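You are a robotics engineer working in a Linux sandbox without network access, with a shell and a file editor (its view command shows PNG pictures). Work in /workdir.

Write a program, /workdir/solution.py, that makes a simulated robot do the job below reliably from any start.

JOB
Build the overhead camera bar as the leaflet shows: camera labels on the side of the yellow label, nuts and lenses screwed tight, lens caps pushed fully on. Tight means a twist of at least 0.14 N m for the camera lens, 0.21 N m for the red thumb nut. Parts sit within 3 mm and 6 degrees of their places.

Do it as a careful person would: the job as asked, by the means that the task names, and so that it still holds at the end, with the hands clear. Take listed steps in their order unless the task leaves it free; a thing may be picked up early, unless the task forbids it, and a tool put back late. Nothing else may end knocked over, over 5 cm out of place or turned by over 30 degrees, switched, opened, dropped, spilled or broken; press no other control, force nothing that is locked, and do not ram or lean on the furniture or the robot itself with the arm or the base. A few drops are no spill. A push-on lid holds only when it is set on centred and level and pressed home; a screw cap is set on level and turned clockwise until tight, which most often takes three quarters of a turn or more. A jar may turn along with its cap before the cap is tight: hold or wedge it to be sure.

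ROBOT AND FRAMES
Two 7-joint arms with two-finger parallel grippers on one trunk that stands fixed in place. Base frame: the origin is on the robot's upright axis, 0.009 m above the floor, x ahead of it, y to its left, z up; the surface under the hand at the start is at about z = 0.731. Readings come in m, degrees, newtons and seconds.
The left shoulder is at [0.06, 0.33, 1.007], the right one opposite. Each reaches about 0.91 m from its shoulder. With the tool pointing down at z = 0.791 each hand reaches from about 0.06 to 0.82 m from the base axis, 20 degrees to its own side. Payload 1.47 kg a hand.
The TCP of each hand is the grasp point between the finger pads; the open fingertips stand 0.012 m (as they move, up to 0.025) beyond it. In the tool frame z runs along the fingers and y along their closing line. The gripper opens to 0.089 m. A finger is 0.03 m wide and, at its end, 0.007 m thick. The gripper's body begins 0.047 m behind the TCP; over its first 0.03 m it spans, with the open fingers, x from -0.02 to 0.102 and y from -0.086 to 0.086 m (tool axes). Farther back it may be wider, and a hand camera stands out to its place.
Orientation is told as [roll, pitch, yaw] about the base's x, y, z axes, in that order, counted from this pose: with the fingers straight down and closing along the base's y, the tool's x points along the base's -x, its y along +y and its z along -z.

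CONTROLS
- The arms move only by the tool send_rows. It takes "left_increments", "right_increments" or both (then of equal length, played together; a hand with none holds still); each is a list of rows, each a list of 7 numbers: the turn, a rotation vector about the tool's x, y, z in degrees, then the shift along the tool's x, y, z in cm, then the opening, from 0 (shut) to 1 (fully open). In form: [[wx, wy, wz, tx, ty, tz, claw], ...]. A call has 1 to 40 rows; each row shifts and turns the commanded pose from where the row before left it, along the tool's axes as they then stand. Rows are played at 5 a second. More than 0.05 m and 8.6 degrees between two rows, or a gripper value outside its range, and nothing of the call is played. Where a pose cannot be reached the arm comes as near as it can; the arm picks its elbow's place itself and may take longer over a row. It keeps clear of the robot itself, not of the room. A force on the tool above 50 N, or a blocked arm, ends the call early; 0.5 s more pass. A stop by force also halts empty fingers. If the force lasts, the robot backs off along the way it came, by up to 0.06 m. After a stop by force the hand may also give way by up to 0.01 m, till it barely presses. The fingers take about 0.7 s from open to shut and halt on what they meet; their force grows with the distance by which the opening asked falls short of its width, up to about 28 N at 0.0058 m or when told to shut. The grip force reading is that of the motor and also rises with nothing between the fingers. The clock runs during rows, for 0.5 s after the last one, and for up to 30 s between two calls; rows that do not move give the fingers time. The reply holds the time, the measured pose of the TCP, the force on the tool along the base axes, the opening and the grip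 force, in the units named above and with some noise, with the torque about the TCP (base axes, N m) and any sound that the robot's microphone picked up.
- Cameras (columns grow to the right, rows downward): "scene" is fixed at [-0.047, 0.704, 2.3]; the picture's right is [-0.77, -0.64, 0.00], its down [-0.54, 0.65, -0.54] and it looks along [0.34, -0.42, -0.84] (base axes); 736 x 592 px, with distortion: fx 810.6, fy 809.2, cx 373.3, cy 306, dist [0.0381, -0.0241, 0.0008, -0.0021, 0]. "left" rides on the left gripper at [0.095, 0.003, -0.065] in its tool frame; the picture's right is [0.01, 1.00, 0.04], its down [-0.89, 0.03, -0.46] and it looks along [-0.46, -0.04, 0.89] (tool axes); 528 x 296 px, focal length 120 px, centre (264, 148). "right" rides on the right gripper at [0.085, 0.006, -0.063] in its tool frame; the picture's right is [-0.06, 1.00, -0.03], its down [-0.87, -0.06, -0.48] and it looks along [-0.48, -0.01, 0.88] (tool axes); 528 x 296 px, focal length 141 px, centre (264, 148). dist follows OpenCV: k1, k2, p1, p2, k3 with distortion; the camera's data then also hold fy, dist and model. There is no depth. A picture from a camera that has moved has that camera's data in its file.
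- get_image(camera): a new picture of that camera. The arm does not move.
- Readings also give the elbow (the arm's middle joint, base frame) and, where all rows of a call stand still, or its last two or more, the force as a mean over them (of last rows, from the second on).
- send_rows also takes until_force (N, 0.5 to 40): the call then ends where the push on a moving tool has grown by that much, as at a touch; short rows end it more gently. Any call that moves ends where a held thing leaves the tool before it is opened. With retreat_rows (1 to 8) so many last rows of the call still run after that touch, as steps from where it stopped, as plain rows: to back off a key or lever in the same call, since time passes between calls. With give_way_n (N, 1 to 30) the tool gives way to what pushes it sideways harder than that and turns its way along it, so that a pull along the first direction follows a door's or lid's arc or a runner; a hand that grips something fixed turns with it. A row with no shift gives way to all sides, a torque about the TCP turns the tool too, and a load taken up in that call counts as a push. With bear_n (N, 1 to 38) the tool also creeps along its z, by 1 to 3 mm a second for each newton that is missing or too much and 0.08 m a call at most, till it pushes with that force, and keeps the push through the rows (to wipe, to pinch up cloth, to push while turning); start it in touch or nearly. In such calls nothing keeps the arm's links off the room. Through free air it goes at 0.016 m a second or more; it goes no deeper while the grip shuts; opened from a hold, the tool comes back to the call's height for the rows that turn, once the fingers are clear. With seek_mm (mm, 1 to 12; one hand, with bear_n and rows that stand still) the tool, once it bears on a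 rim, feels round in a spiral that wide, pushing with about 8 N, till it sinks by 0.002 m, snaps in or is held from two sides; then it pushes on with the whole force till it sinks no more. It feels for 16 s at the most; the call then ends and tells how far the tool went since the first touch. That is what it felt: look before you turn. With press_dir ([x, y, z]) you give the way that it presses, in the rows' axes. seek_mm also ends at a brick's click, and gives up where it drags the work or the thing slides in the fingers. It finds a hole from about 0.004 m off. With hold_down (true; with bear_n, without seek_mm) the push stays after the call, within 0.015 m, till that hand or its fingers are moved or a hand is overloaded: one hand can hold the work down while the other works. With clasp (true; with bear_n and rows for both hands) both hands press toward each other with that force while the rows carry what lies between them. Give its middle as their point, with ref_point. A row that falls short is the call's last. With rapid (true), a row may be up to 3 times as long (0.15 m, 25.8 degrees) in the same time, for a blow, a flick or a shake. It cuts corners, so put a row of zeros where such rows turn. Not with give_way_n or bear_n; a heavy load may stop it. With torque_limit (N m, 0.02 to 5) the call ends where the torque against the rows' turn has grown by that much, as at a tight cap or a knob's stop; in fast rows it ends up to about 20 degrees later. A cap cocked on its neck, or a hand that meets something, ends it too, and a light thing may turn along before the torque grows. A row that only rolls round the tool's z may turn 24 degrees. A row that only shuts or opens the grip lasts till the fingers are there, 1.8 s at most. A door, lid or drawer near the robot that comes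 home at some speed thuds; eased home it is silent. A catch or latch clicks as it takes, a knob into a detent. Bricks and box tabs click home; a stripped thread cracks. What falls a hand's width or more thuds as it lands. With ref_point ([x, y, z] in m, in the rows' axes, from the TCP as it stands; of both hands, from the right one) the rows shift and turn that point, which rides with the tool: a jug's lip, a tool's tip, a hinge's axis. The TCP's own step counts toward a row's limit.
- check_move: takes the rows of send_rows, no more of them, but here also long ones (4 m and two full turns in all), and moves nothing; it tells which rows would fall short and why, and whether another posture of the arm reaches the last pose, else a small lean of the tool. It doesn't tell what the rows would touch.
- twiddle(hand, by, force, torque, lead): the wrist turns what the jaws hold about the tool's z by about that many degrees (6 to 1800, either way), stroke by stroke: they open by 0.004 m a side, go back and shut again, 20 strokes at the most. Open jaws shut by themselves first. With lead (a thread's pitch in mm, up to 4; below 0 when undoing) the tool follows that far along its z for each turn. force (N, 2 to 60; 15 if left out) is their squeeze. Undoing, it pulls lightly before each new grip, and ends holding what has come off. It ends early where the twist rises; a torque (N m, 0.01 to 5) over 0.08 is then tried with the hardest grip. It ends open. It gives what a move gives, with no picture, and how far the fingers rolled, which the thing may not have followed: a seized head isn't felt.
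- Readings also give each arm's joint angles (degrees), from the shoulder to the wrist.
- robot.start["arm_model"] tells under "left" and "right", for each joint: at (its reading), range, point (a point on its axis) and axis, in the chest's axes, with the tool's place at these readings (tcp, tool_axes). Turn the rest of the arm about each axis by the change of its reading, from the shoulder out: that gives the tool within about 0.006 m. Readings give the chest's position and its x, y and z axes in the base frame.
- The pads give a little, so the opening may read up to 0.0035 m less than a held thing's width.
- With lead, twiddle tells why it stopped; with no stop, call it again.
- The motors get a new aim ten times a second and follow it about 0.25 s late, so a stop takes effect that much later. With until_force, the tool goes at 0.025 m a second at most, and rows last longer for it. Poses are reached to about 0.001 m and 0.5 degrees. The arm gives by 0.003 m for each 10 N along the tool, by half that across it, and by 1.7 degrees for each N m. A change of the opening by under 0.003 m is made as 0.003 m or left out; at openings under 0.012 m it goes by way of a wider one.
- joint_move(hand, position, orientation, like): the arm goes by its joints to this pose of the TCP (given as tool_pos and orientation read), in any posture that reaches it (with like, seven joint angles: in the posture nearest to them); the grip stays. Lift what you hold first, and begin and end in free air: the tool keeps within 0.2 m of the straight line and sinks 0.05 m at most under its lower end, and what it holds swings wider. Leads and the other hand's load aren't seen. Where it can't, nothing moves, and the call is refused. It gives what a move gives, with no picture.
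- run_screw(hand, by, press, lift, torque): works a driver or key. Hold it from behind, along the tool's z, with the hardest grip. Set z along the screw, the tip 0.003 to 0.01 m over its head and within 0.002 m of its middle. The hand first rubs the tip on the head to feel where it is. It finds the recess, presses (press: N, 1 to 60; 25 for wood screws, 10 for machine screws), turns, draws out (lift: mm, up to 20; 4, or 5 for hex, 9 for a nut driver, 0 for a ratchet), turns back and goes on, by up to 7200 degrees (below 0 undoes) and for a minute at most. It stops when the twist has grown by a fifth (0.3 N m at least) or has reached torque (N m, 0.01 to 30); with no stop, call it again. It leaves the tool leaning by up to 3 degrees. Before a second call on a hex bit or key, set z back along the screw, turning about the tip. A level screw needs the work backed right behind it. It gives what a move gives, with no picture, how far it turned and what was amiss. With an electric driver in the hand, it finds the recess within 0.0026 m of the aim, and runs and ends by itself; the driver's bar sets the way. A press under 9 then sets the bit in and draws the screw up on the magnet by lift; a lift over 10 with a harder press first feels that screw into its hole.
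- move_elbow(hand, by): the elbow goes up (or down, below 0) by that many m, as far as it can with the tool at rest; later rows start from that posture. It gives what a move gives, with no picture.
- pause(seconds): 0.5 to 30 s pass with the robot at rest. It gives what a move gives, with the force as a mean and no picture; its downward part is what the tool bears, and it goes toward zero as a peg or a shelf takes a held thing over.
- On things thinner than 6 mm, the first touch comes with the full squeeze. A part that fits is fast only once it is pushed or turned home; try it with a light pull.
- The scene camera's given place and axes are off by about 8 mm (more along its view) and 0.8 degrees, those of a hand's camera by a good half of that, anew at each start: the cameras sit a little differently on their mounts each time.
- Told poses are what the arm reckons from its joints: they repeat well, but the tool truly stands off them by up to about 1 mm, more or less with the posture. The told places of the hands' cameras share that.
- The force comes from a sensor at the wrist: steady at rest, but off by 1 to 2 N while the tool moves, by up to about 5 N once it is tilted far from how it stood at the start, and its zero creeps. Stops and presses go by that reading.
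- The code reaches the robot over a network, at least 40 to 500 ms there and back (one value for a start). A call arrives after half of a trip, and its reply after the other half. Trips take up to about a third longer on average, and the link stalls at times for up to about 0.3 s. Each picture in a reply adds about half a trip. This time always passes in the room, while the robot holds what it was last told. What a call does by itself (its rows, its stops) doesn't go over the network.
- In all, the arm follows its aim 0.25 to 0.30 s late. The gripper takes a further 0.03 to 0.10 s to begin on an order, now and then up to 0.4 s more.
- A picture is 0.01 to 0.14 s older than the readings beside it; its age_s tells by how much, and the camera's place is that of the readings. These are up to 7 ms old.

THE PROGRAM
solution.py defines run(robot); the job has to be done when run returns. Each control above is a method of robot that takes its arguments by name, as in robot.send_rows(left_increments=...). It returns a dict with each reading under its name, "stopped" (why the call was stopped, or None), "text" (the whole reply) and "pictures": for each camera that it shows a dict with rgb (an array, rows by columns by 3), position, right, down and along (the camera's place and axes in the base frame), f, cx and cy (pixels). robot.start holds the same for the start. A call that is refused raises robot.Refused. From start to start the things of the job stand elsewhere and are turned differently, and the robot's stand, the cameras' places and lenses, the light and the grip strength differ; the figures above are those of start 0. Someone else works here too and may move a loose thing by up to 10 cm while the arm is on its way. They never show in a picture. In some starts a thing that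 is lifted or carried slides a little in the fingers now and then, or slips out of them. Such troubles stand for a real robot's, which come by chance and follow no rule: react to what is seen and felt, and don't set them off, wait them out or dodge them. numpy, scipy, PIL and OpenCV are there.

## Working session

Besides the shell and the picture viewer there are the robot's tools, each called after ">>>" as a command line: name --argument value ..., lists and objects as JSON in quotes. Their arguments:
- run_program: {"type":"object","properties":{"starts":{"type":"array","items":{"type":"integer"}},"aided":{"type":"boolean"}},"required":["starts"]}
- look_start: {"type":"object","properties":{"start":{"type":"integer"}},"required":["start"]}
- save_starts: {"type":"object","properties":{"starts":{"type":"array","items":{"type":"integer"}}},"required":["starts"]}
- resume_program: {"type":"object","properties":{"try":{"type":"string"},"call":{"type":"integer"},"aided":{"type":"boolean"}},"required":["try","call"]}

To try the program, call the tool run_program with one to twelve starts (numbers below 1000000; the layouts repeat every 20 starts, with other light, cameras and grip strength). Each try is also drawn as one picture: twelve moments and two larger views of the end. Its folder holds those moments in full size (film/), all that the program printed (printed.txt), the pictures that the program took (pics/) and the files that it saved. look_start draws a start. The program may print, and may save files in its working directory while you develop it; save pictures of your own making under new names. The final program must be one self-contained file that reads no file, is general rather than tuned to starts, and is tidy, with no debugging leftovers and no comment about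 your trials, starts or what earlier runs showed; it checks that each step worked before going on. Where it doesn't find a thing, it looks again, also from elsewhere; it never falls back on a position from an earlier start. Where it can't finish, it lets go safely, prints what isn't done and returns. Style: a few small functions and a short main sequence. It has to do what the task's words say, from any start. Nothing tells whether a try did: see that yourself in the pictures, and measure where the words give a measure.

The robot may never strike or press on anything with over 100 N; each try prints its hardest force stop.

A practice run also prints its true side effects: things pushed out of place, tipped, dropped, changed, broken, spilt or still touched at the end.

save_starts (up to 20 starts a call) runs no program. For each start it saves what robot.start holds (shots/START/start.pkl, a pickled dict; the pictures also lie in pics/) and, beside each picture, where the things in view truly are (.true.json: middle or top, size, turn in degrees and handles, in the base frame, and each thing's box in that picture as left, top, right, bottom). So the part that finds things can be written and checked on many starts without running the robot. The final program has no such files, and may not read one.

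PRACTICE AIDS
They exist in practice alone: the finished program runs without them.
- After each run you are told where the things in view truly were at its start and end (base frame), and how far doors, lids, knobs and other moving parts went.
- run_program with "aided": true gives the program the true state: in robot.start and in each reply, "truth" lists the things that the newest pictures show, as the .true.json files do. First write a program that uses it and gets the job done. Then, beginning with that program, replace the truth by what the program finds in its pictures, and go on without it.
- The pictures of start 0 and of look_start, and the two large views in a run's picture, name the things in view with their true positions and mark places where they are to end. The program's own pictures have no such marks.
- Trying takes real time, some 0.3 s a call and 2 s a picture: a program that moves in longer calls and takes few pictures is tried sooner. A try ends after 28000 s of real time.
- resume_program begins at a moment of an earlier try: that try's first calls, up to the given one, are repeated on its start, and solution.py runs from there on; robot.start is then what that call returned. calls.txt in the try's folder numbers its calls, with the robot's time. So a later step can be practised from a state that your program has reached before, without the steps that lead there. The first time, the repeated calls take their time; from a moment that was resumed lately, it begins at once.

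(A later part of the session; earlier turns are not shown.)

View /workdir/tmp/sheet0.png

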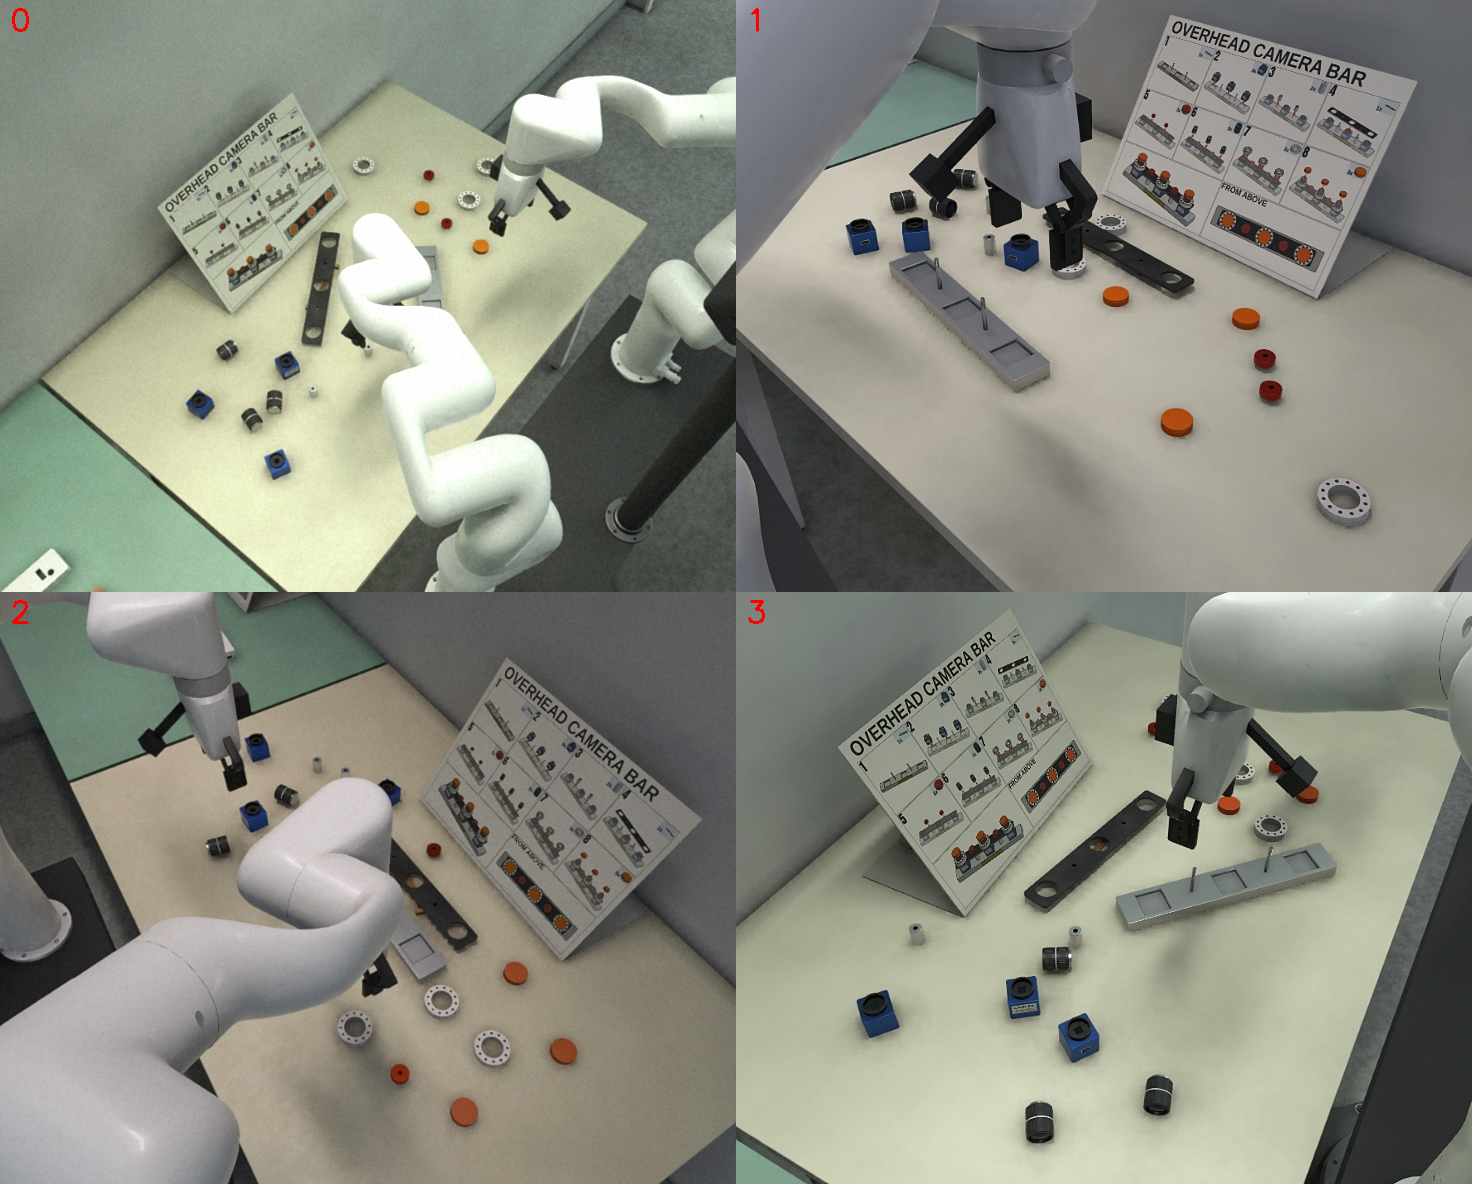

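View /workdir/tmp/sheet1.png

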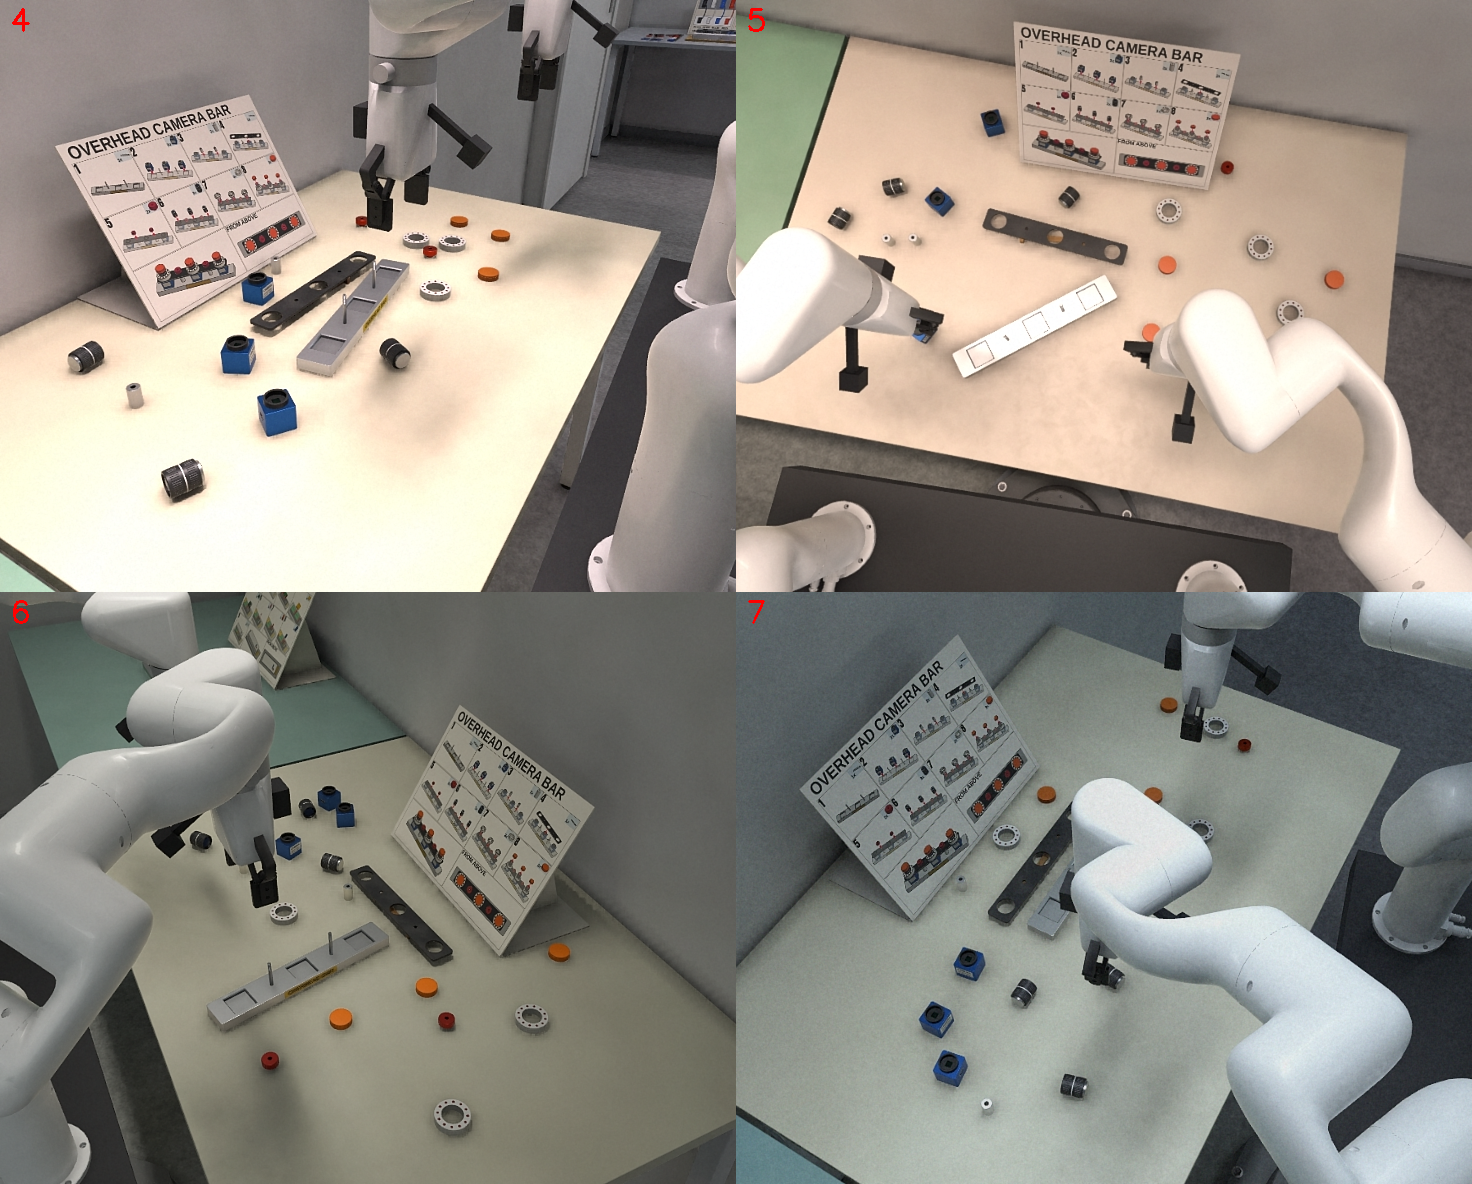

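View /workdir/tmp/sheet3.png

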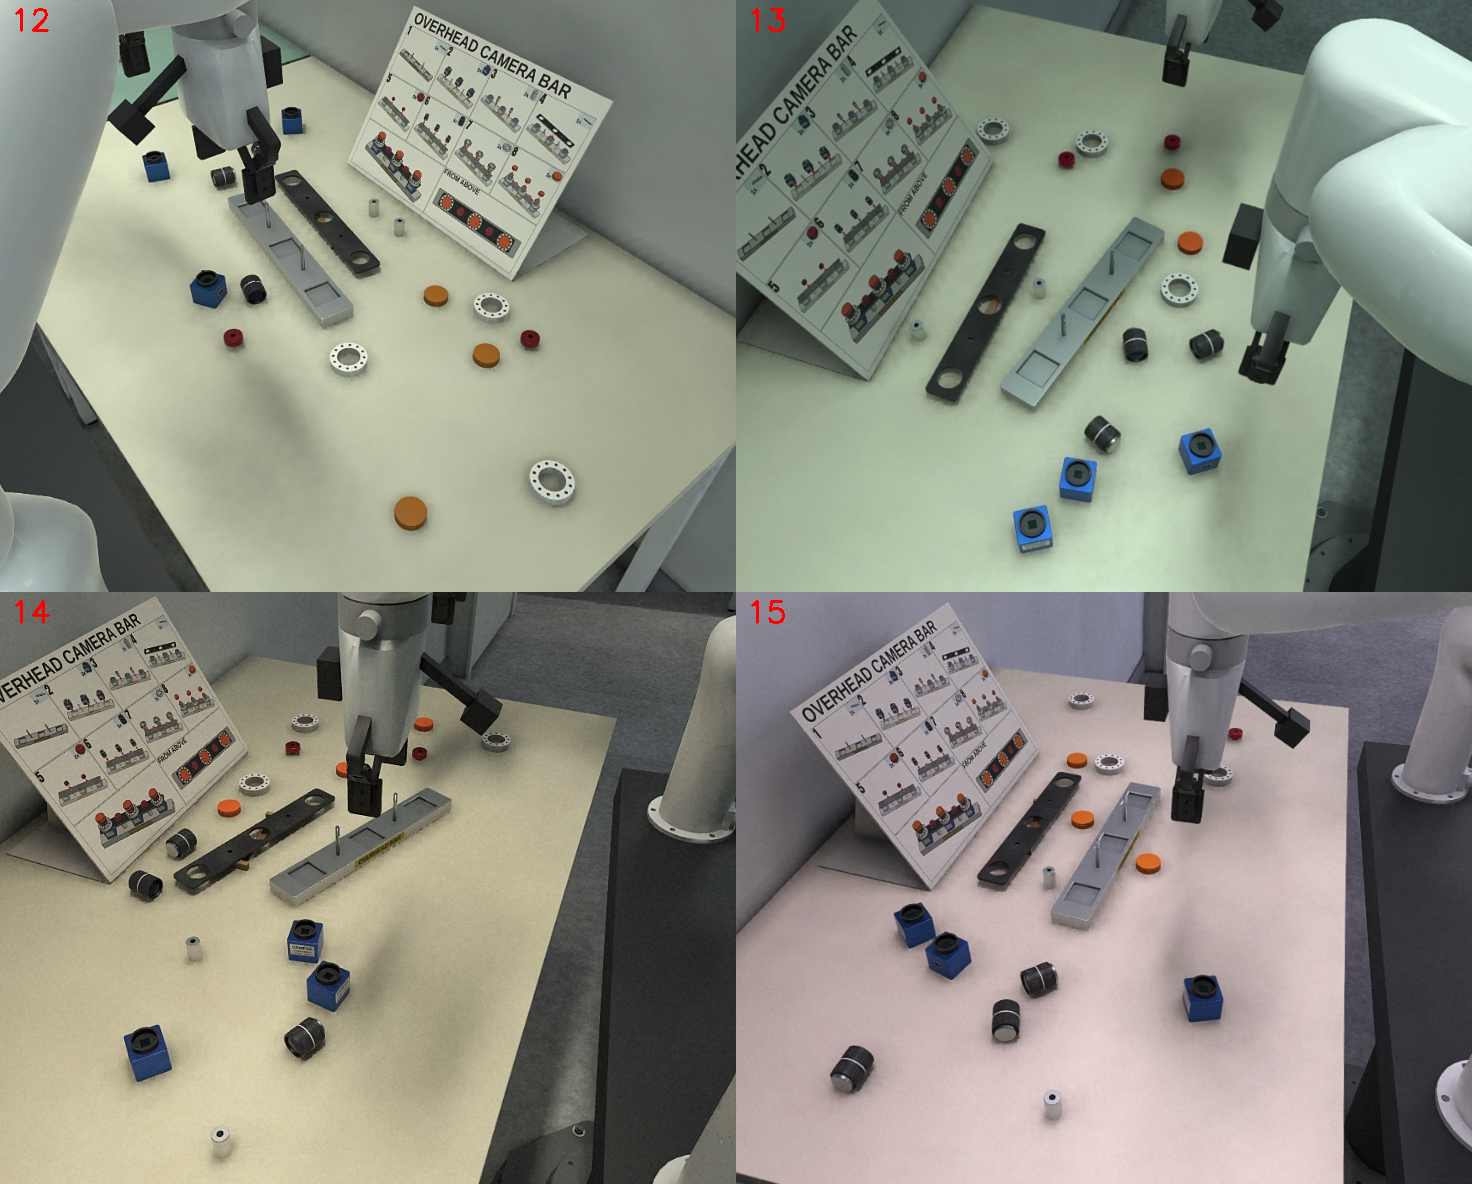

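```bash
cd /workdir; cat > tmp/lay.py <<'E'
import json, numpy as np, cv2, pickle
tiles=[]
col={'camera bar':(128,128,128),'clamp plate':(0,0,0),'blue camera':(255,0,0),'ring light':(200,200,0),'orange lens cap':(0,140,255),'bar spacer':(0,160,0),'camera lens':(120,0,120)}
for s in range(20):
    things={}
    for c in ('scene','left','right'):
        for t in json.load(open(f'/workdir/shots/{s}/pics/000_{c}.true.json'))['things']:
            things[(t['name'],tuple(t['centre']))]=t
    im=np.full((270,400,3),255,np.uint8)
    P=lambda x,y:(int(200-y*280),int(300-x*280))
    for x in (0.2,0.4,0.6,0.8,1.0): cv2.line(im,P(x,-.7),P(x,.7),(230,230,230))
    for y in (-.6,-.4,-.2,0,.2,.4,.6): cv2.line(im,P(0,y),P(1.1,y),(230,230,230))
    for sy in (.33,-.33): cv2.circle(im,P(.06,sy),int(.72*280),(200,200,255))
    for t in things.values():
        c=t['centre'];a=np.radians(t['yaw']);u=np.array([np.cos(a),np.sin(a)]);v=np.array([-u[1],u[0]])
        pts=[P(*(np.array(c[:2])+i*u*t['size'][0]/2+j*v*t['size'][1]/2)) for i,j in((1,1),(1,-1),(-1,-1),(-1,1))]
        cv2.fillPoly(im,[np.array(pts)],col[t['name']])
        if t['name']=='camera bar': print(s,t['centre'],t['size'],t['yaw'],t['foot_top_z'],[ (x['tilt']) for x in things.values() if x['tilt']!=0], 'maxreach',round(max(min(np.hypot(x['centre'][0]-.06,x['centre'][1]-sy) for sy in(.33,-.33)) for x in things.values()),3))
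    cv2.putText(im,str(s),(5,20),0,.6,(0,0,255),2); cv2.rectangle(im,(0,0),(399,269),(0,0,0))
    tiles.append(im)
cv2.imwrite('tmp/lay.png',np.vstack([np.hstack(tiles[i*4:i*4+4]) for i in range(5)]))
im=pickle.load(open('shots/1/start.pkl','rb'))['pictures']['scene']['rgb'][:,:,::-1]
M=cv2.getPerspectiveTransform(np.float32([[434,15],[681,82],[582,298],[366,195]]),np.float32([[0,0],[1100,0],[1100,850],[0,850]]))
cv2.imwrite('tmp/leaf.png',cv2.warpPerspective(im,M,(1100,850),flags=cv2.INTER_CUBIC))
E
python3 tmp/lay.py
```

```text
0 [0.483, -0.139, 0.767] [0.351, 0.056, 0.072] -47.0 [0.731, 0.803] [90, 90, 90] maxreach 0.825
1 [0.463, 0.062, 0.779] [0.336, 0.054, 0.069] 90.0 [0.745, 0.813] [90, 90, 90] maxreach 0.742
2 [0.612, 0.075, 0.772] [0.363, 0.058, 0.074] -90.0 [0.735, 0.809] [90, 90, 90] maxreach 0.706
3 [0.44, -0.018, 0.769] [0.335, 0.054, 0.068] 49.0 [0.735, 0.803] [90, 90, 90] maxreach 0.713
4 [0.56, 0.039, 0.785] [0.352, 0.056, 0.072] -82.0 [0.749, 0.821] [90, 90, 90] maxreach 0.78
5 [0.487, 0.059, 0.769] [0.329, 0.053, 0.067] 127.0 [0.735, 0.802] [90, 90, 90] maxreach 0.837
6 [0.5, -0.163, 0.769] [0.327, 0.052, 0.067] 10.0 [0.735, 0.802] [90, 90, 90] maxreach 0.848
7 [0.624, -0.288, 0.768] [0.329, 0.053, 0.067] -102.0 [0.734, 0.801] [90, 90, 90] maxreach 0.777
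8 [0.585, -0.169, 0.784] [0.374, 0.06, 0.076] -113.0 [0.746, 0.823] [90, 90, 90] maxreach 0.77
9 [0.633, -0.123, 0.778] [0.336, 0.054, 0.069] -86.0 [0.744, 0.813] [90, 90, 90] maxreach 0.758
10 [0.661, 0.129, 0.784] [0.355, 0.057, 0.073] -86.0 [0.748, 0.821] [90, 90, 90] maxreach 0.772
11 [0.652, 0.121, 0.773] [0.378, 0.06, 0.077] -92.0 [0.734, 0.812] [90, 90, 90] maxreach 0.808
12 [0.545, 0.105, 0.766] [0.339, 0.054, 0.069] 83.0 [0.732, 0.801] [90, 90, 90] maxreach 0.727
13 [0.612, -0.053, 0.782] [0.351, 0.056, 0.072] -101.0 [0.746, 0.818] [90, 90, 90] maxreach 0.836
14 [0.524, -0.114, 0.775] [0.339, 0.054, 0.069] -118.0 [0.74, 0.81] [90, 90, 90] maxreach 0.79
15 [0.564, -0.018, 0.772] [0.353, 0.057, 0.072] -97.0 [0.736, 0.808] [90, 90, 90] maxreach 0.732
16 [0.602, 0.002, 0.771] [0.326, 0.052, 0.067] -104.0 [0.737, 0.804] [90, 90, 90] maxreach 0.798
17 [0.456, 0.132, 0.783] [0.37, 0.059, 0.076] 136.0 [0.746, 0.821] [90, 90, 90] maxreach 0.784
18 [0.484, -0.017, 0.779] [0.378, 0.061, 0.077] -146.0 [0.74, 0.818] [90, 90, 90] maxreach 0.789
19 [0.672, -0.144, 0.77] [0.351, 0.056, 0.072] 109.0 [0.735, 0.806] [90, 90, 90] maxreach 0.849
```

View /workdir/tmp/lay.png

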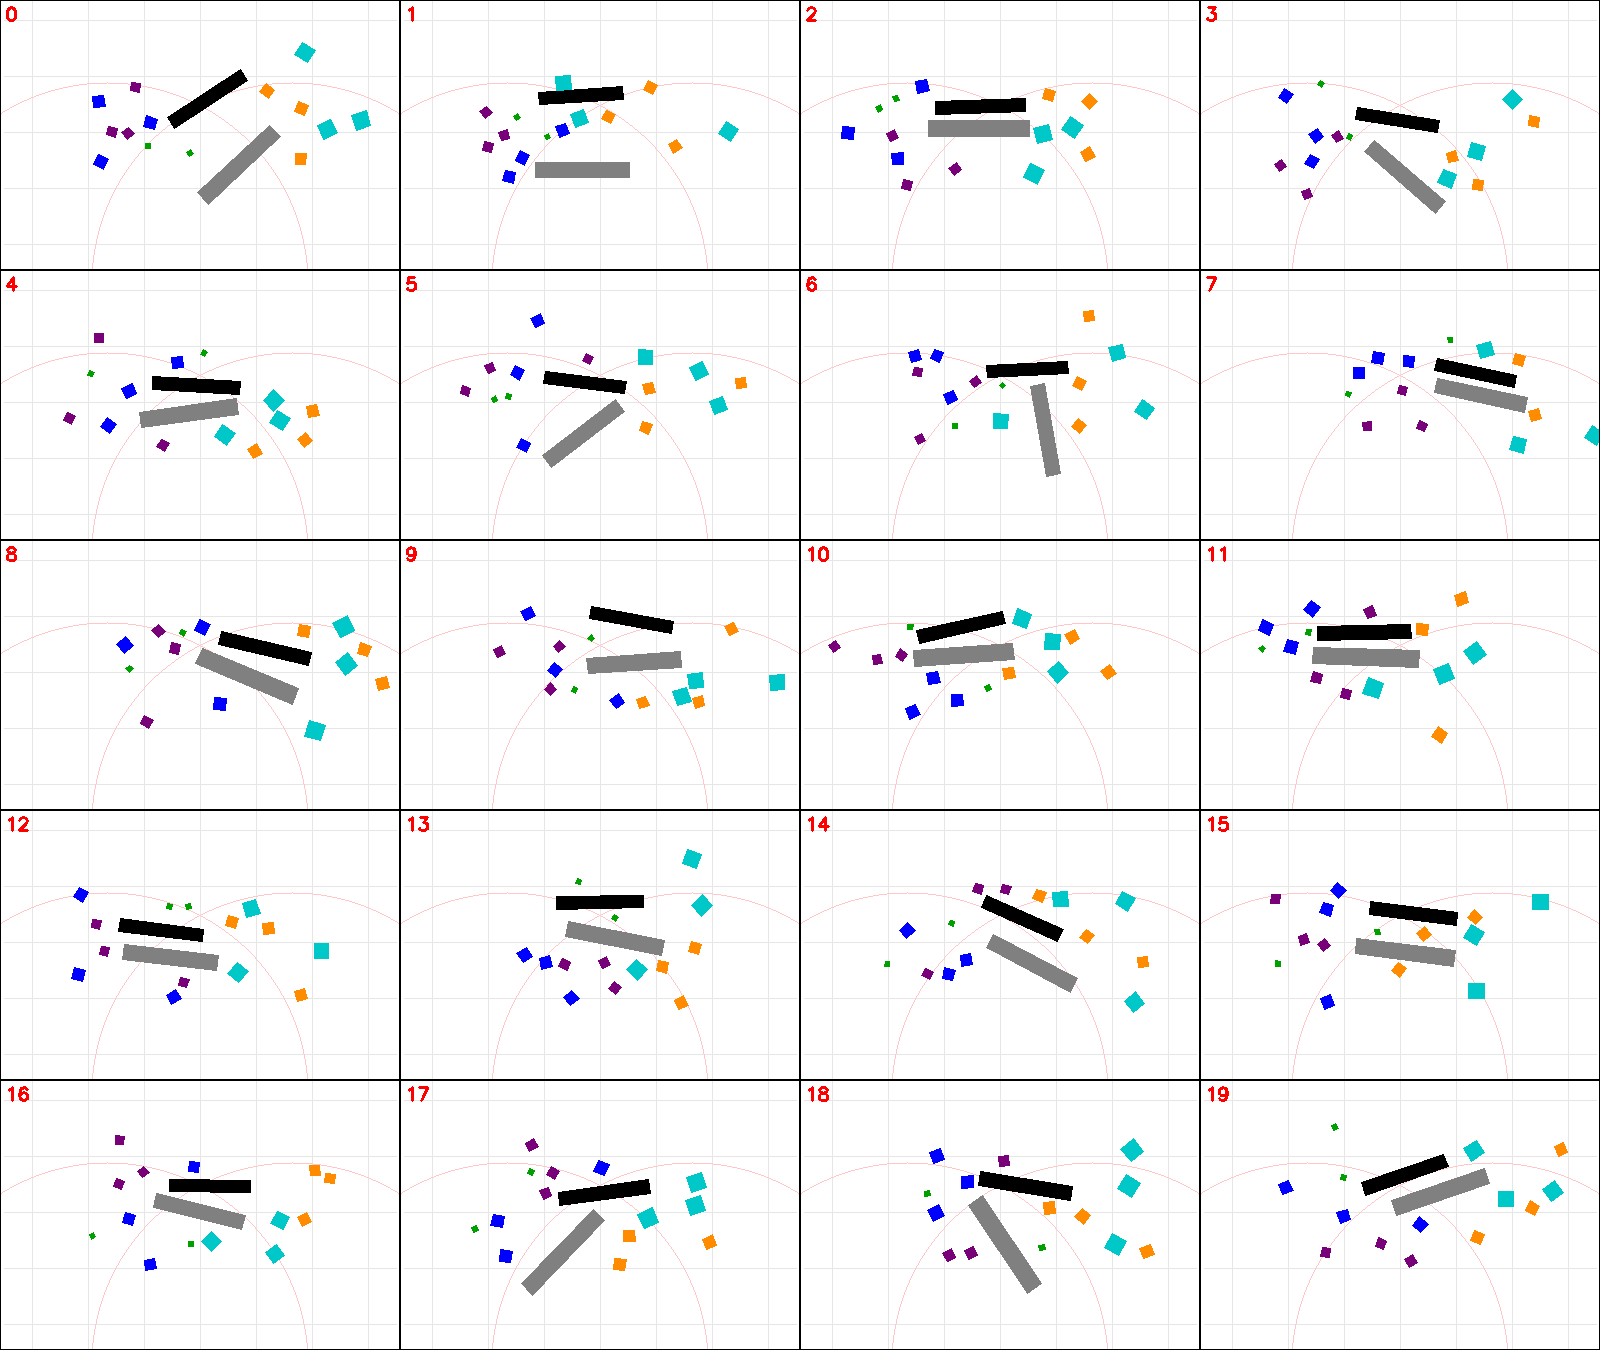

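View /workdir/tmp/leaf.png

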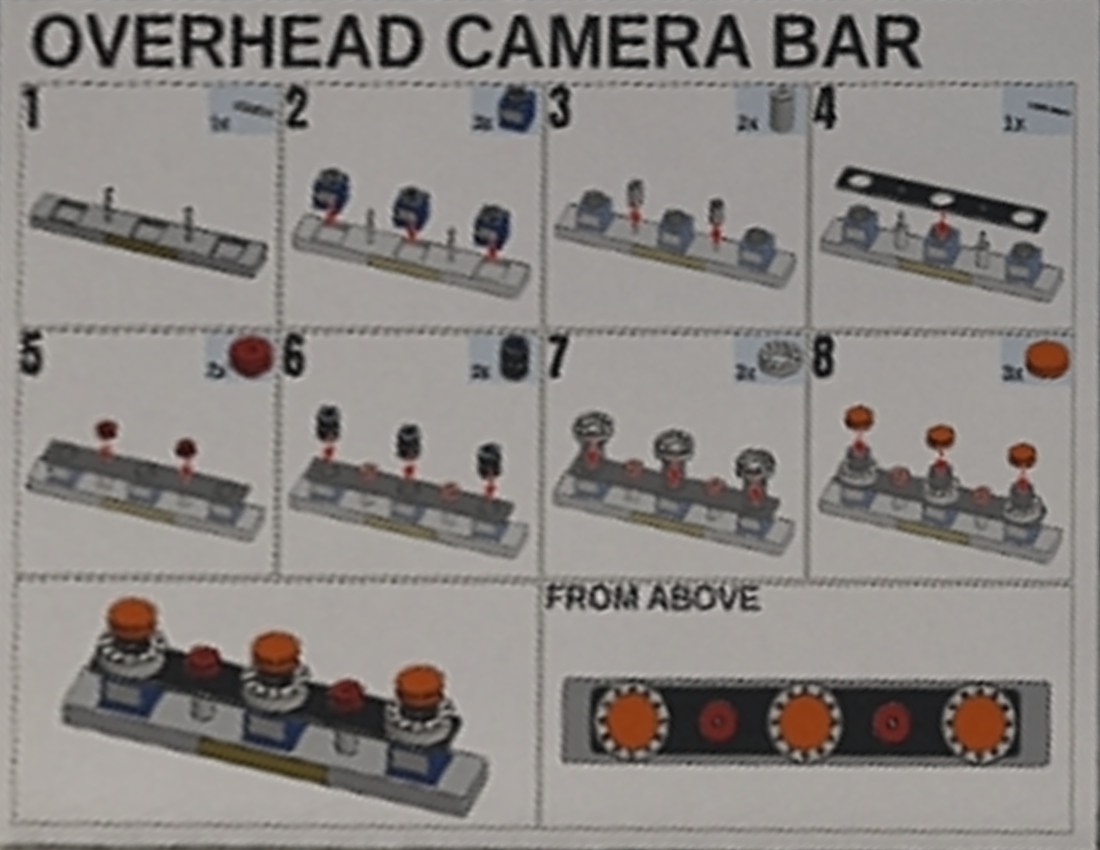

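>>> save_starts --starts '[20,21,22,23,24,25,26,27,40,41,1000,1001]'

```text
shots/20: start.pkl, pics/000_scene.true.json, pics/000_right.true.json, pics/000_left.true.json
shots/21: start.pkl, pics/000_scene.true.json, pics/000_right.true.json, pics/000_left.true.json
shots/22: start.pkl, pics/000_scene.true.json, pics/000_right.true.json, pics/000_left.true.json
shots/23: start.pkl, pics/000_scene.true.json, pics/000_right.true.json, pics/000_left.true.json
shots/24: start.pkl, pics/000_scene.true.json, pics/000_right.true.json, pics/000_left.true.json
shots/25: start.pkl, pics/000_scene.true.json, pics/000_right.true.json, pics/000_left.true.json
shots/26: start.pkl, pics/000_scene.true.json, pics/000_right.true.json, pics/000_left.true.json
shots/27: start.pkl, pics/000_scene.true.json, pics/000_right.true.json, pics/000_left.true.json
shots/40: start.pkl, pics/000_scene.true.json, pics/000_right.true.json, pics/000_left.true.json
shots/41: start.pkl, pics/000_scene.true.json, pics/000_right.true.json, pics/000_left.true.json
shots/1000: start.pkl, pics/000_scene.true.json, pics/000_right.true.json, pics/000_left.true.json
shots/1001: start.pkl, pics/000_scene.true.json, pics/000_right.true.json, pics/000_left.true.json
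```

```bash
cd /workdir; cat > tmp/hs.py <<'E'
import pickle, numpy as np, cv2, json
ims=[]
for s in (2,4,5,6,7,11):
    st=pickle.load(open(f'shots/{s}/start.pkl','rb'))
    for h in ('left','right'):
        im=st['pictures'][h]['rgb'][:,:,::-1].copy(); cv2.putText(im,f'{s}{h[0]}',(10,30),0,1,(0,0,255),2); ims.append(im)
cv2.imwrite('tmp/hs.png',np.vstack([np.hstack(ims[i*3:i*3+3]) for i in range(4)]))
for s in (0,20,40,1000):
    things={}
    for c in ('scene','left','right'):
        for t in json.load(open(f'/workdir/shots/{s}/pics/000_{c}.true.json'))['things']:
            things[(t['name'],tuple(t['centre']))]=t
    print(s,[(k[0][:10],k[1],things[k]['yaw']) for k in sorted(things)][:10], [t['size'] for t in things.values() if t['name']=='camera bar'])
E
python3 tmp/hs.py; pip list 2>/dev/null | head -50; free -g; df -h /workdir
```

```text
0 [('bar spacer', (0.524, 0.035, 0.746), 35.0), ('bar spacer', (0.549, 0.187, 0.746), -91.0), ('blue camer', (0.493, 0.353, 0.753), 156.0), ('blue camer', (0.633, 0.177, 0.753), -108.0), ('blue camer', (0.708, 0.361, 0.753), 6.0), ('camera bar', (0.483, -0.139, 0.767), -47.0), ('camera len', (0.595, 0.257, 0.747), 130.0), ('camera len', (0.601, 0.315, 0.747), 166.0), ('camera len', (0.76, 0.23, 0.747), -99.0), ('clamp plat', (0.718, -0.028, 0.745), 123.0)] [[0.351, 0.056, 0.072]]
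20 [('bar spacer', (0.524, 0.035, 0.746), 35.0), ('bar spacer', (0.549, 0.187, 0.746), -91.0), ('blue camer', (0.493, 0.353, 0.753), 156.0), ('blue camer', (0.633, 0.177, 0.753), -108.0), ('blue camer', (0.708, 0.361, 0.753), 6.0), ('camera bar', (0.483, -0.139, 0.767), -47.0), ('camera len', (0.595, 0.257, 0.747), 130.0), ('camera len', (0.601, 0.315, 0.747), 166.0), ('camera len', (0.76, 0.23, 0.747), -99.0), ('clamp plat', (0.718, -0.028, 0.745), 123.0)] [[0.351, 0.056, 0.072]]
40 [('bar spacer', (0.524, 0.035, 0.746), 35.0), ('bar spacer', (0.549, 0.187, 0.746), -91.0), ('blue camer', (0.493, 0.353, 0.753), 156.0), ('blue camer', (0.633, 0.177, 0.753), -108.0), ('blue camer', (0.708, 0.361, 0.753), 6.0), ('camera bar', (0.483, -0.139, 0.767), -47.0), ('camera len', (0.595, 0.257, 0.747), 130.0), ('camera len', (0.601, 0.315, 0.747), 166.0), ('camera len', (0.76, 0.23, 0.747), -99.0), ('clamp plat', (0.718, -0.028, 0.745), 123.0)] [[0.351, 0.056, 0.072]]
1000 [('bar spacer', (0.524, 0.035, 0.746), 35.0), ('bar spacer', (0.549, 0.187, 0.746), -91.0), ('blue camer', (0.493, 0.353, 0.753), 156.0), ('blue camer', (0.633, 0.177, 0.753), -108.0), ('blue camer', (0.708, 0.361, 0.753), 6.0), ('camera bar', (0.483, -0.139, 0.767), -47.0), ('camera len', (0.595, 0.257, 0.747), 130.0), ('camera len', (0.601, 0.315, 0.747), 166.0), ('camera len', (0.76, 0.23, 0.747), -99.0), ('clamp plat', (0.718, -0.028, 0.745), 123.0)] [[0.351, 0.056, 0.072]]
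               total        used        free      shared  buff/cache   available
Mem:               3           0           3           0           0           3
Swap:              0           0           0
Filesystem      Size  Used Avail Use% Mounted on
/dev/vda        252G  1.5G   80G   2% /
```

View /workdir/tmp/hs.png

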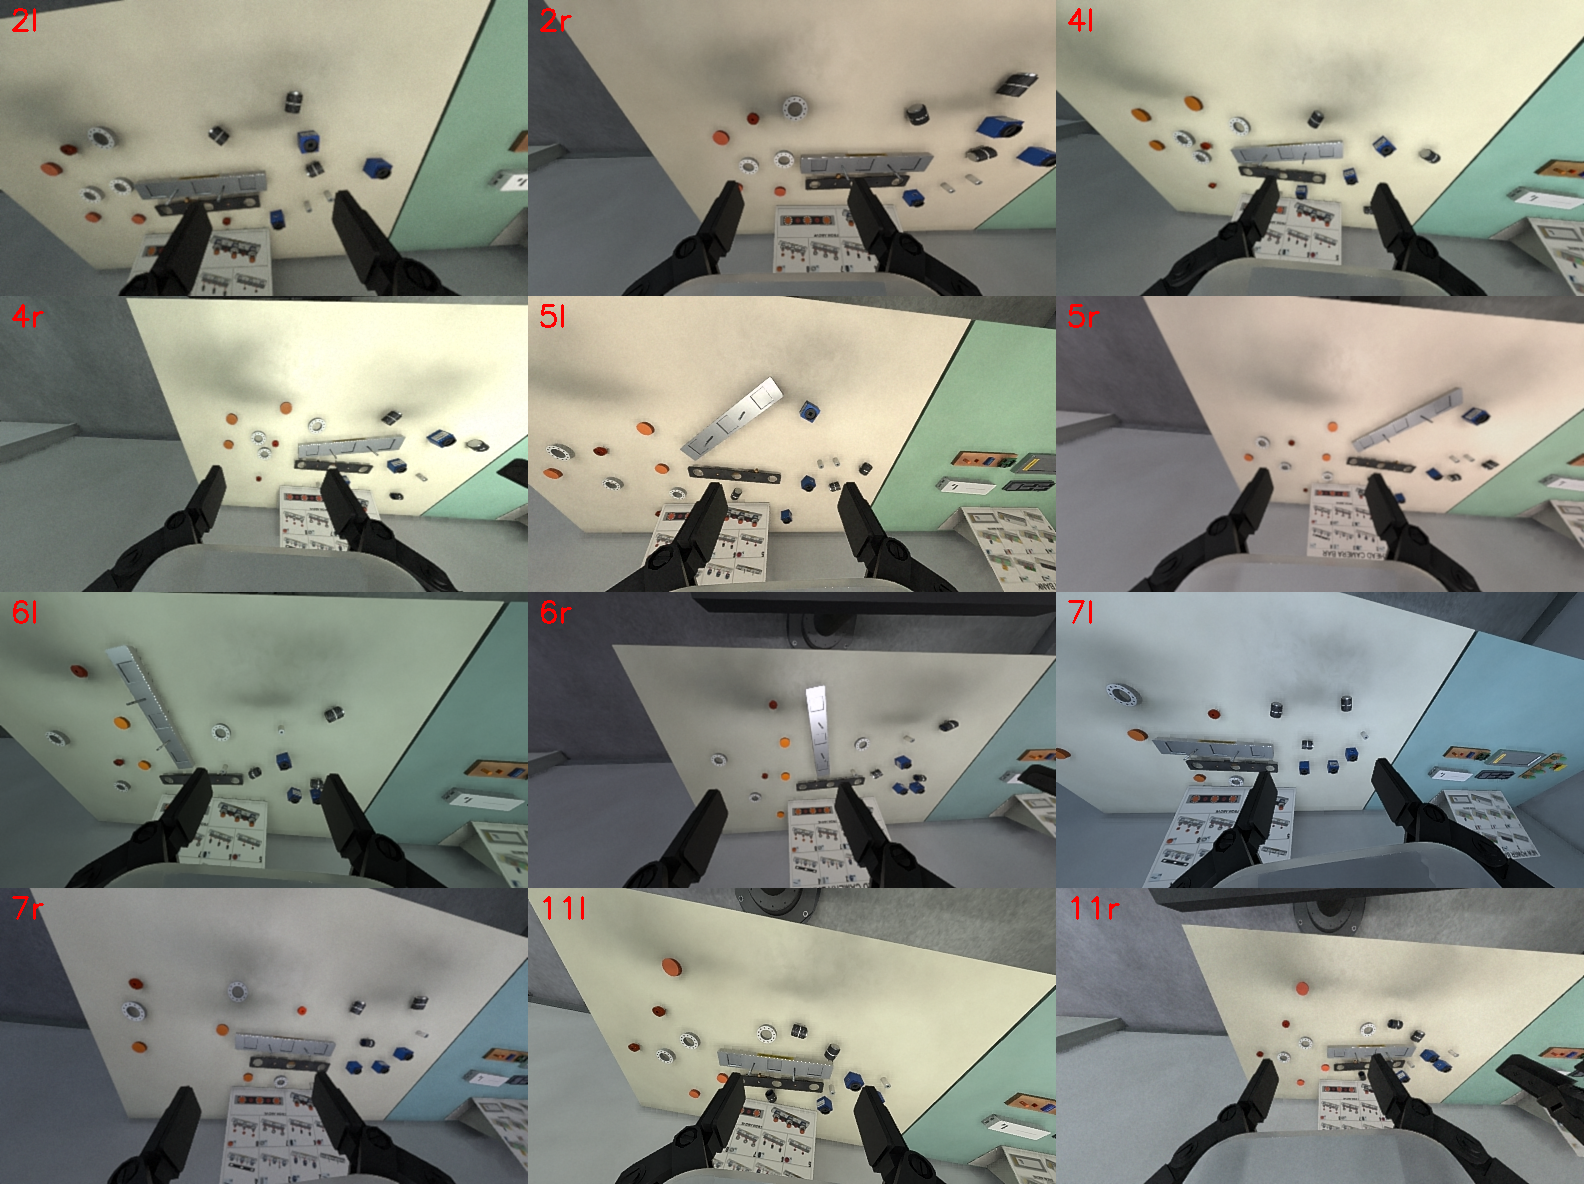

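```bash
mkdir -p /workdir/dev && cd /workdir/dev && cat > base.py <<'E'
import time, pickle
import numpy as np
import cv2
from scipy.spatial.transform import Rotation as Rot

DOWN = np.diag([-1.0, 1.0, -1.0])
def rot(v): return Rot.from_rotvec(v, degrees=True).as_matrix()
def Rz(a): return rot([0,0,a])
def Ry(a): return rot([0,a,0])
def Rx(a): return rot([a,0,0])
def rpy2R(o): return Rot.from_euler('xyz', o, degrees=True).as_matrix() @ DOWN
def R2rpy(R): return Rot.from_matrix(R @ DOWN).as_euler('xyz', degrees=True)
def tool(yaw, tilt=0):
    """yaw: heading of tool +x (camera side); tilt>0: fingers lean toward +x (camera up)."""
    return Rz(yaw+180) @ DOWN @ Ry(tilt)

class Dev:
    def __init__(s, robot):
        s.robot=robot; s.r=robot.start; s.views=[]; s.t0=time.time(); s.truth={}
        s.note(s.r)
    def note(s,r):
        s.r=r
        return r
    def call(s,name,quiet=False,**k):
        t=time.time()
        r=getattr(s.robot,name)(**k)
        if 'left_tool_pos' in r: s.note(r)
        if not quiet: print(f'[{name} real {time.time()-t:.1f} clock {r.get("clock")} stopped {r.get("stopped")} pics {list(r.get("pictures",{}))}]')
        return r
    def pose(s,h): return np.array(s.r[h+'_tool_pos']), rpy2R(s.r[h+'_orientation'])
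    def show(s,h,tag=''):
        r=s.r
        print(tag,h,'pos',r[h+'_tool_pos'],'ori',r[h+'_orientation'],'F',r[h+'_force'],'T',r[h+'_ft_torque'],'open',r[h+'_opening'],'gf',r[h+'_grip_force'],'q',r[h+'_joint angles'])
    claw={'left':1.0,'right':1.0}
    def rows(s,h,p,R,step=0.04,astep=8,claw=None):
        p0,R0=s.pose(h)
        if claw is not None: s.claw[h]=claw
        if R is None: R=R0
        w=Rot.from_matrix(R0.T@R).as_rotvec(degrees=True)
        n=int(max(1,np.ceil(np.linalg.norm(np.array(p)-p0)/step),np.ceil(np.linalg.norm(w)/astep)))
        out=[];Rc=R0
        for i in range(n):
            out.append([*map(float,w/n),*map(float,Rc.T@(np.array(p)-p0)/n*100),float(s.claw[h])]);Rc=Rc@rot(w/n)
        return out
    def line(s,h,p,R=None,step=0.04,astep=8,claw=None,**k):
        rows=s.rows(h,p,R,step,astep,claw)
        for i in range(0,len(rows),40):
            r=s.call('send_rows',**{h+'_increments':rows[i:i+40]},**k)
            if r['stopped']: break
        return r
    def rel(s,h,d,**k): return s.line(h,s.pose(h)[0]+np.array(d),None,**k)
    def still(s,h,n=1,claw=None,**k):
        if claw is not None: s.claw[h]=claw
        return s.call('send_rows',**{h+'_increments':[[0,0,0,0,0,0,float(s.claw[h])]]*n},**k)
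    def jm(s,h,p,R,**k):
        try:
            return s.call('joint_move',hand=h,position=[float(x) for x in p],orientation=[float(x) for x in R2rpy(R)],**k)
        except s.robot.Refused as e:
            print('REFUSED',e)
    def pic(s,cam,tag=''):
        r=s.call('get_image',camera=cam)
        v=dict(r['pictures'][cam]); v['cam']=cam; v['tag']=tag
        v['r']={k:x for k,x in s.r.items() if k!='pictures'}; v['truth']=r.get('truth')
        s.views.append(v); return v
    def save(s,name='views.pkl'):
        pickle.dump(s.views,open(name,'wb'))
E
cat > e1.py <<'E'
def run(robot):
    d=Dev(robot)
    print([k for k in robot.start]); print(robot.start['truth'])
    print([a for a in dir(robot) if not a.startswith('_')])
    z0=0.731
    r=d.rel('left',[0,0.1,0]); print(r['text']); print(list(r))
    v=d.pic('left'); print(d.r['text'])
    d.jm('left',[0.45,0.25,0.95],tool(0)); d.show('left'); print(d.r['text'])
    d.jm('right',[0.45,-0.3,0.95],tool(0)); d.show('right')
    d.pic('left');d.pic('right')
    for tag,p,yaw in [('cam',(0.493,0.353,z0+.075),66),('cam',(0.493,0.353,z0+.075),-24),('lens',(0.601,0.315,z0+.06),-14),('spacer',(0.549,0.187,z0+.06),-40),('bar',(0.44,-0.093,z0+.1),43),('bar',(0.44,-0.093,z0+.1),-47),('bar',(0.44,-0.093,z0+.1),-137)]:
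        d.line('left',[p[0],p[1],z0+.12],tool(yaw)); d.line('left',p,tool(yaw)); d.show('left',tag); d.pic('left',tag); d.line('left',[p[0],p[1],z0+.12])
    d.line('left',[0.45,0.15,0.95],tool(0))
    for tag,p,yaw in [('cap',(0.504,-0.359,z0+.05),0),('ring',(0.61,-0.454,z0+.05),0),('nut',(0.61,-0.36,z0+.05),0),('plate',(0.69,-0.05,z0+.06),110)]:
        d.line('right',[p[0],p[1],z0+.12],tool(yaw)); d.line('right',p,tool(yaw)); d.show('right',tag); d.pic('right',tag); d.line('right',[p[0],p[1],z0+.12])
    d.pic('scene')
    d.save()
E
cat base.py e1.py > ../solution.py
```

```text
(no output)
```

>>> run_program --starts '[0]' --aided true

```text
start 0: the program ran to its end; ended at 68 s after 52 calls; force stops 0; side effects: none; picture: runs/004_start0/film.png
truly, at the start (base frame, m): camera bar middle [0.483, -0.139, 0.767], turned -47.0 degrees; clamp plate middle [0.718, -0.028, 0.745], turned 123.0 degrees; blue camera middle [0.493, 0.353, 0.753], turned 156.0 degrees; ring light middle [0.641, -0.576, 0.738], turned 108.0 degrees; orange lens cap middle [0.747, -0.241, 0.737], turned 141.0 degrees; blue camera middle [0.708, 0.361, 0.753], turned 6.0 degrees; ring light middle [0.884, -0.375, 0.738], turned 58.0 degrees; orange lens cap middle [0.504, -0.359, 0.737], turned 88.0 degrees; blue camera middle [0.633, 0.177, 0.753], turned -108.0 degrees; ring light middle [0.61, -0.454, 0.738], turned 115.0 degrees; orange lens cap middle [0.685, -0.362, 0.737], turned -21.0 degrees; bar spacer middle [0.549, 0.187, 0.746], turned -91.0 degrees; bar spacer middle [0.524, 0.035, 0.746], turned 35.0 degrees; camera lens middle [0.601, 0.315, 0.747], turned 166.0 degrees; camera lens middle [0.76, 0.23, 0.747], turned -99.0 degrees;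 camera lens middle [0.595, 0.257, 0.747], turned 130.0 degrees
truly, at the end (base frame, m): camera bar middle [0.483, -0.139, 0.767], turned -47.0 degrees; clamp plate middle [0.718, -0.028, 0.745], turned 123.0 degrees; blue camera middle [0.493, 0.353, 0.753], turned 156.0 degrees; ring light middle [0.641, -0.576, 0.738], turned 108.0 degrees; orange lens cap middle [0.747, -0.241, 0.737], turned 141.0 degrees; blue camera middle [0.708, 0.361, 0.753], turned 6.0 degrees; ring light middle [0.884, -0.375, 0.738], turned 58.0 degrees; orange lens cap middle [0.504, -0.359, 0.737], turned 88.0 degrees; blue camera middle [0.633, 0.177, 0.753], turned -108.0 degrees; ring light middle [0.61, -0.454, 0.738], turned 115.0 degrees; orange lens cap middle [0.685, -0.362, 0.737], turned -21.0 degrees; bar spacer middle [0.549, 0.187, 0.746], turned -91.0 degrees; bar spacer middle [0.524, 0.035, 0.746], turned 35.0 degrees; camera lens middle [0.601, 0.315, 0.747], turned 166.0 degrees; camera lens middle [0.76, 0.23, 0.747], turned -99.0 degrees; camera lens middle [0.595, 0.257, 0.747], turned 130.0 degrees
left']]
[send_rows real 0.4 clock 32.4 stopped None pics []]
[send_rows real 1.3 clock 35.4 stopped None pics []]
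[send_rows real 0.7 clock 36.3 stopped None pics []]
bar left pos [0.4394, -0.093, 0.8308] ori [0.1, -0.2, 133.0] F [-0.3, -0.4, -0.3] T [0.08, -0.05, 0.0] open 0.0889 gf 0.0 q [12.7, 35.1, 41.6, 101.8, -28.0, 54.1, 19.1]
[get_image real 0.3 clock None stopped None pics ['left']]
[send_rows real 0.4 clock 37.4 stopped None pics []]
[send_rows real 1.3 clock 40.5 stopped None pics []]
[send_rows real 0.7 clock 41.5 stopped None pics []]
bar left pos [0.4399, -0.0934, 0.8305] ori [0.3, -0.1, 42.7] F [0.1, -0.1, 0.0] T [0.02, 0.01, -0.01] open 0.0889 gf 0.1 q [1.9, 44.0, 57.2, 100.2, -42.3, 60.5, -62.9]
[get_image real 0.3 clock None stopped None pics ['left']]
[send_rows real 0.4 clock 42.5 stopped None pics []]
[send_rows real 1.8 clock 46.8 stopped None pics []]
[send_rows real 0.9 clock 48.3 stopped None pics []]
[send_rows real 0.5 clock 49.4 stopped None pics []]
cap right pos [0.5035, -0.3589, 0.7806] ori [0.0, 0.3, 179.9] F [0.0, 0.3, 0.3] T [-0.03, 0.0, 0.01] open 0.0889 gf 0.0 q [-28.3, 15.5, 23.9, 134.2, -11.7, 31.9, 4.9]
[get_image real 0.3 clock None stopped None pics ['right']]
[send_rows real 0.6 clock 50.6 stopped None pics []]
[send_rows real 1.1 clock 52.9 stopped None pics []]
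[send_rows real 1.1 clock 54.9 stopped None pics []]
ring right pos [0.6094, -0.4553, 0.7811] ori [0.0, 0.1, 179.9] F [-0.2, 0.0, 0.6] T [0.02, -0.02, -0.01] open 0.0889 gf 0.0 q [-30.5, 33.5, 19.6, 105.5, -15.6, 43.5, -2.5]
[get_image real 0.3 clock None stopped None pics ['right']]
[send_rows real 0.5 clock 56.2 stopped None pics []]
[send_rows real 0.9 clock 58.4 stopped None pics []]
[send_rows real 1.1 clock 60.3 stopped None pics []]
nut right pos [0.6109, -0.3612, 0.7826] ori [0.1, -0.2, 179.9] F [0.5, 0.1, 0.5] T [0.0, 0.07, -0.01] open 0.0889 gf 0.1 q [-23.5, 32.0, 22.1, 108.2, -17.2, 43.2, 8.4]
[get_image real 0.3 clock None stopped None pics ['right']]
[send_rows real 0.5 clock 61.6 stopped None pics []]
[send_rows real 1.6 clock 65.1 stopped None pics []]
[send_rows real 0.8 clock 66.4 stopped None pics []]
plate right pos [0.6897, -0.0505, 0.791] ori [0.0, -0.4, -69.9] F [-0.1, 0.0, 0.0] T [0.0, -0.01, -0.01] open 0.0889 gf 0.1 q [4.4, 62.5, 37.7, 59.3, -36.1, 68.5, -71.0]
[get_image real 0.3 clock None stopped None pics ['right']]
[send_rows real 0.5 clock 67.6 stopped None pics []]
[get_image real 0.7 clock None stopped None pics ['scene']]
```

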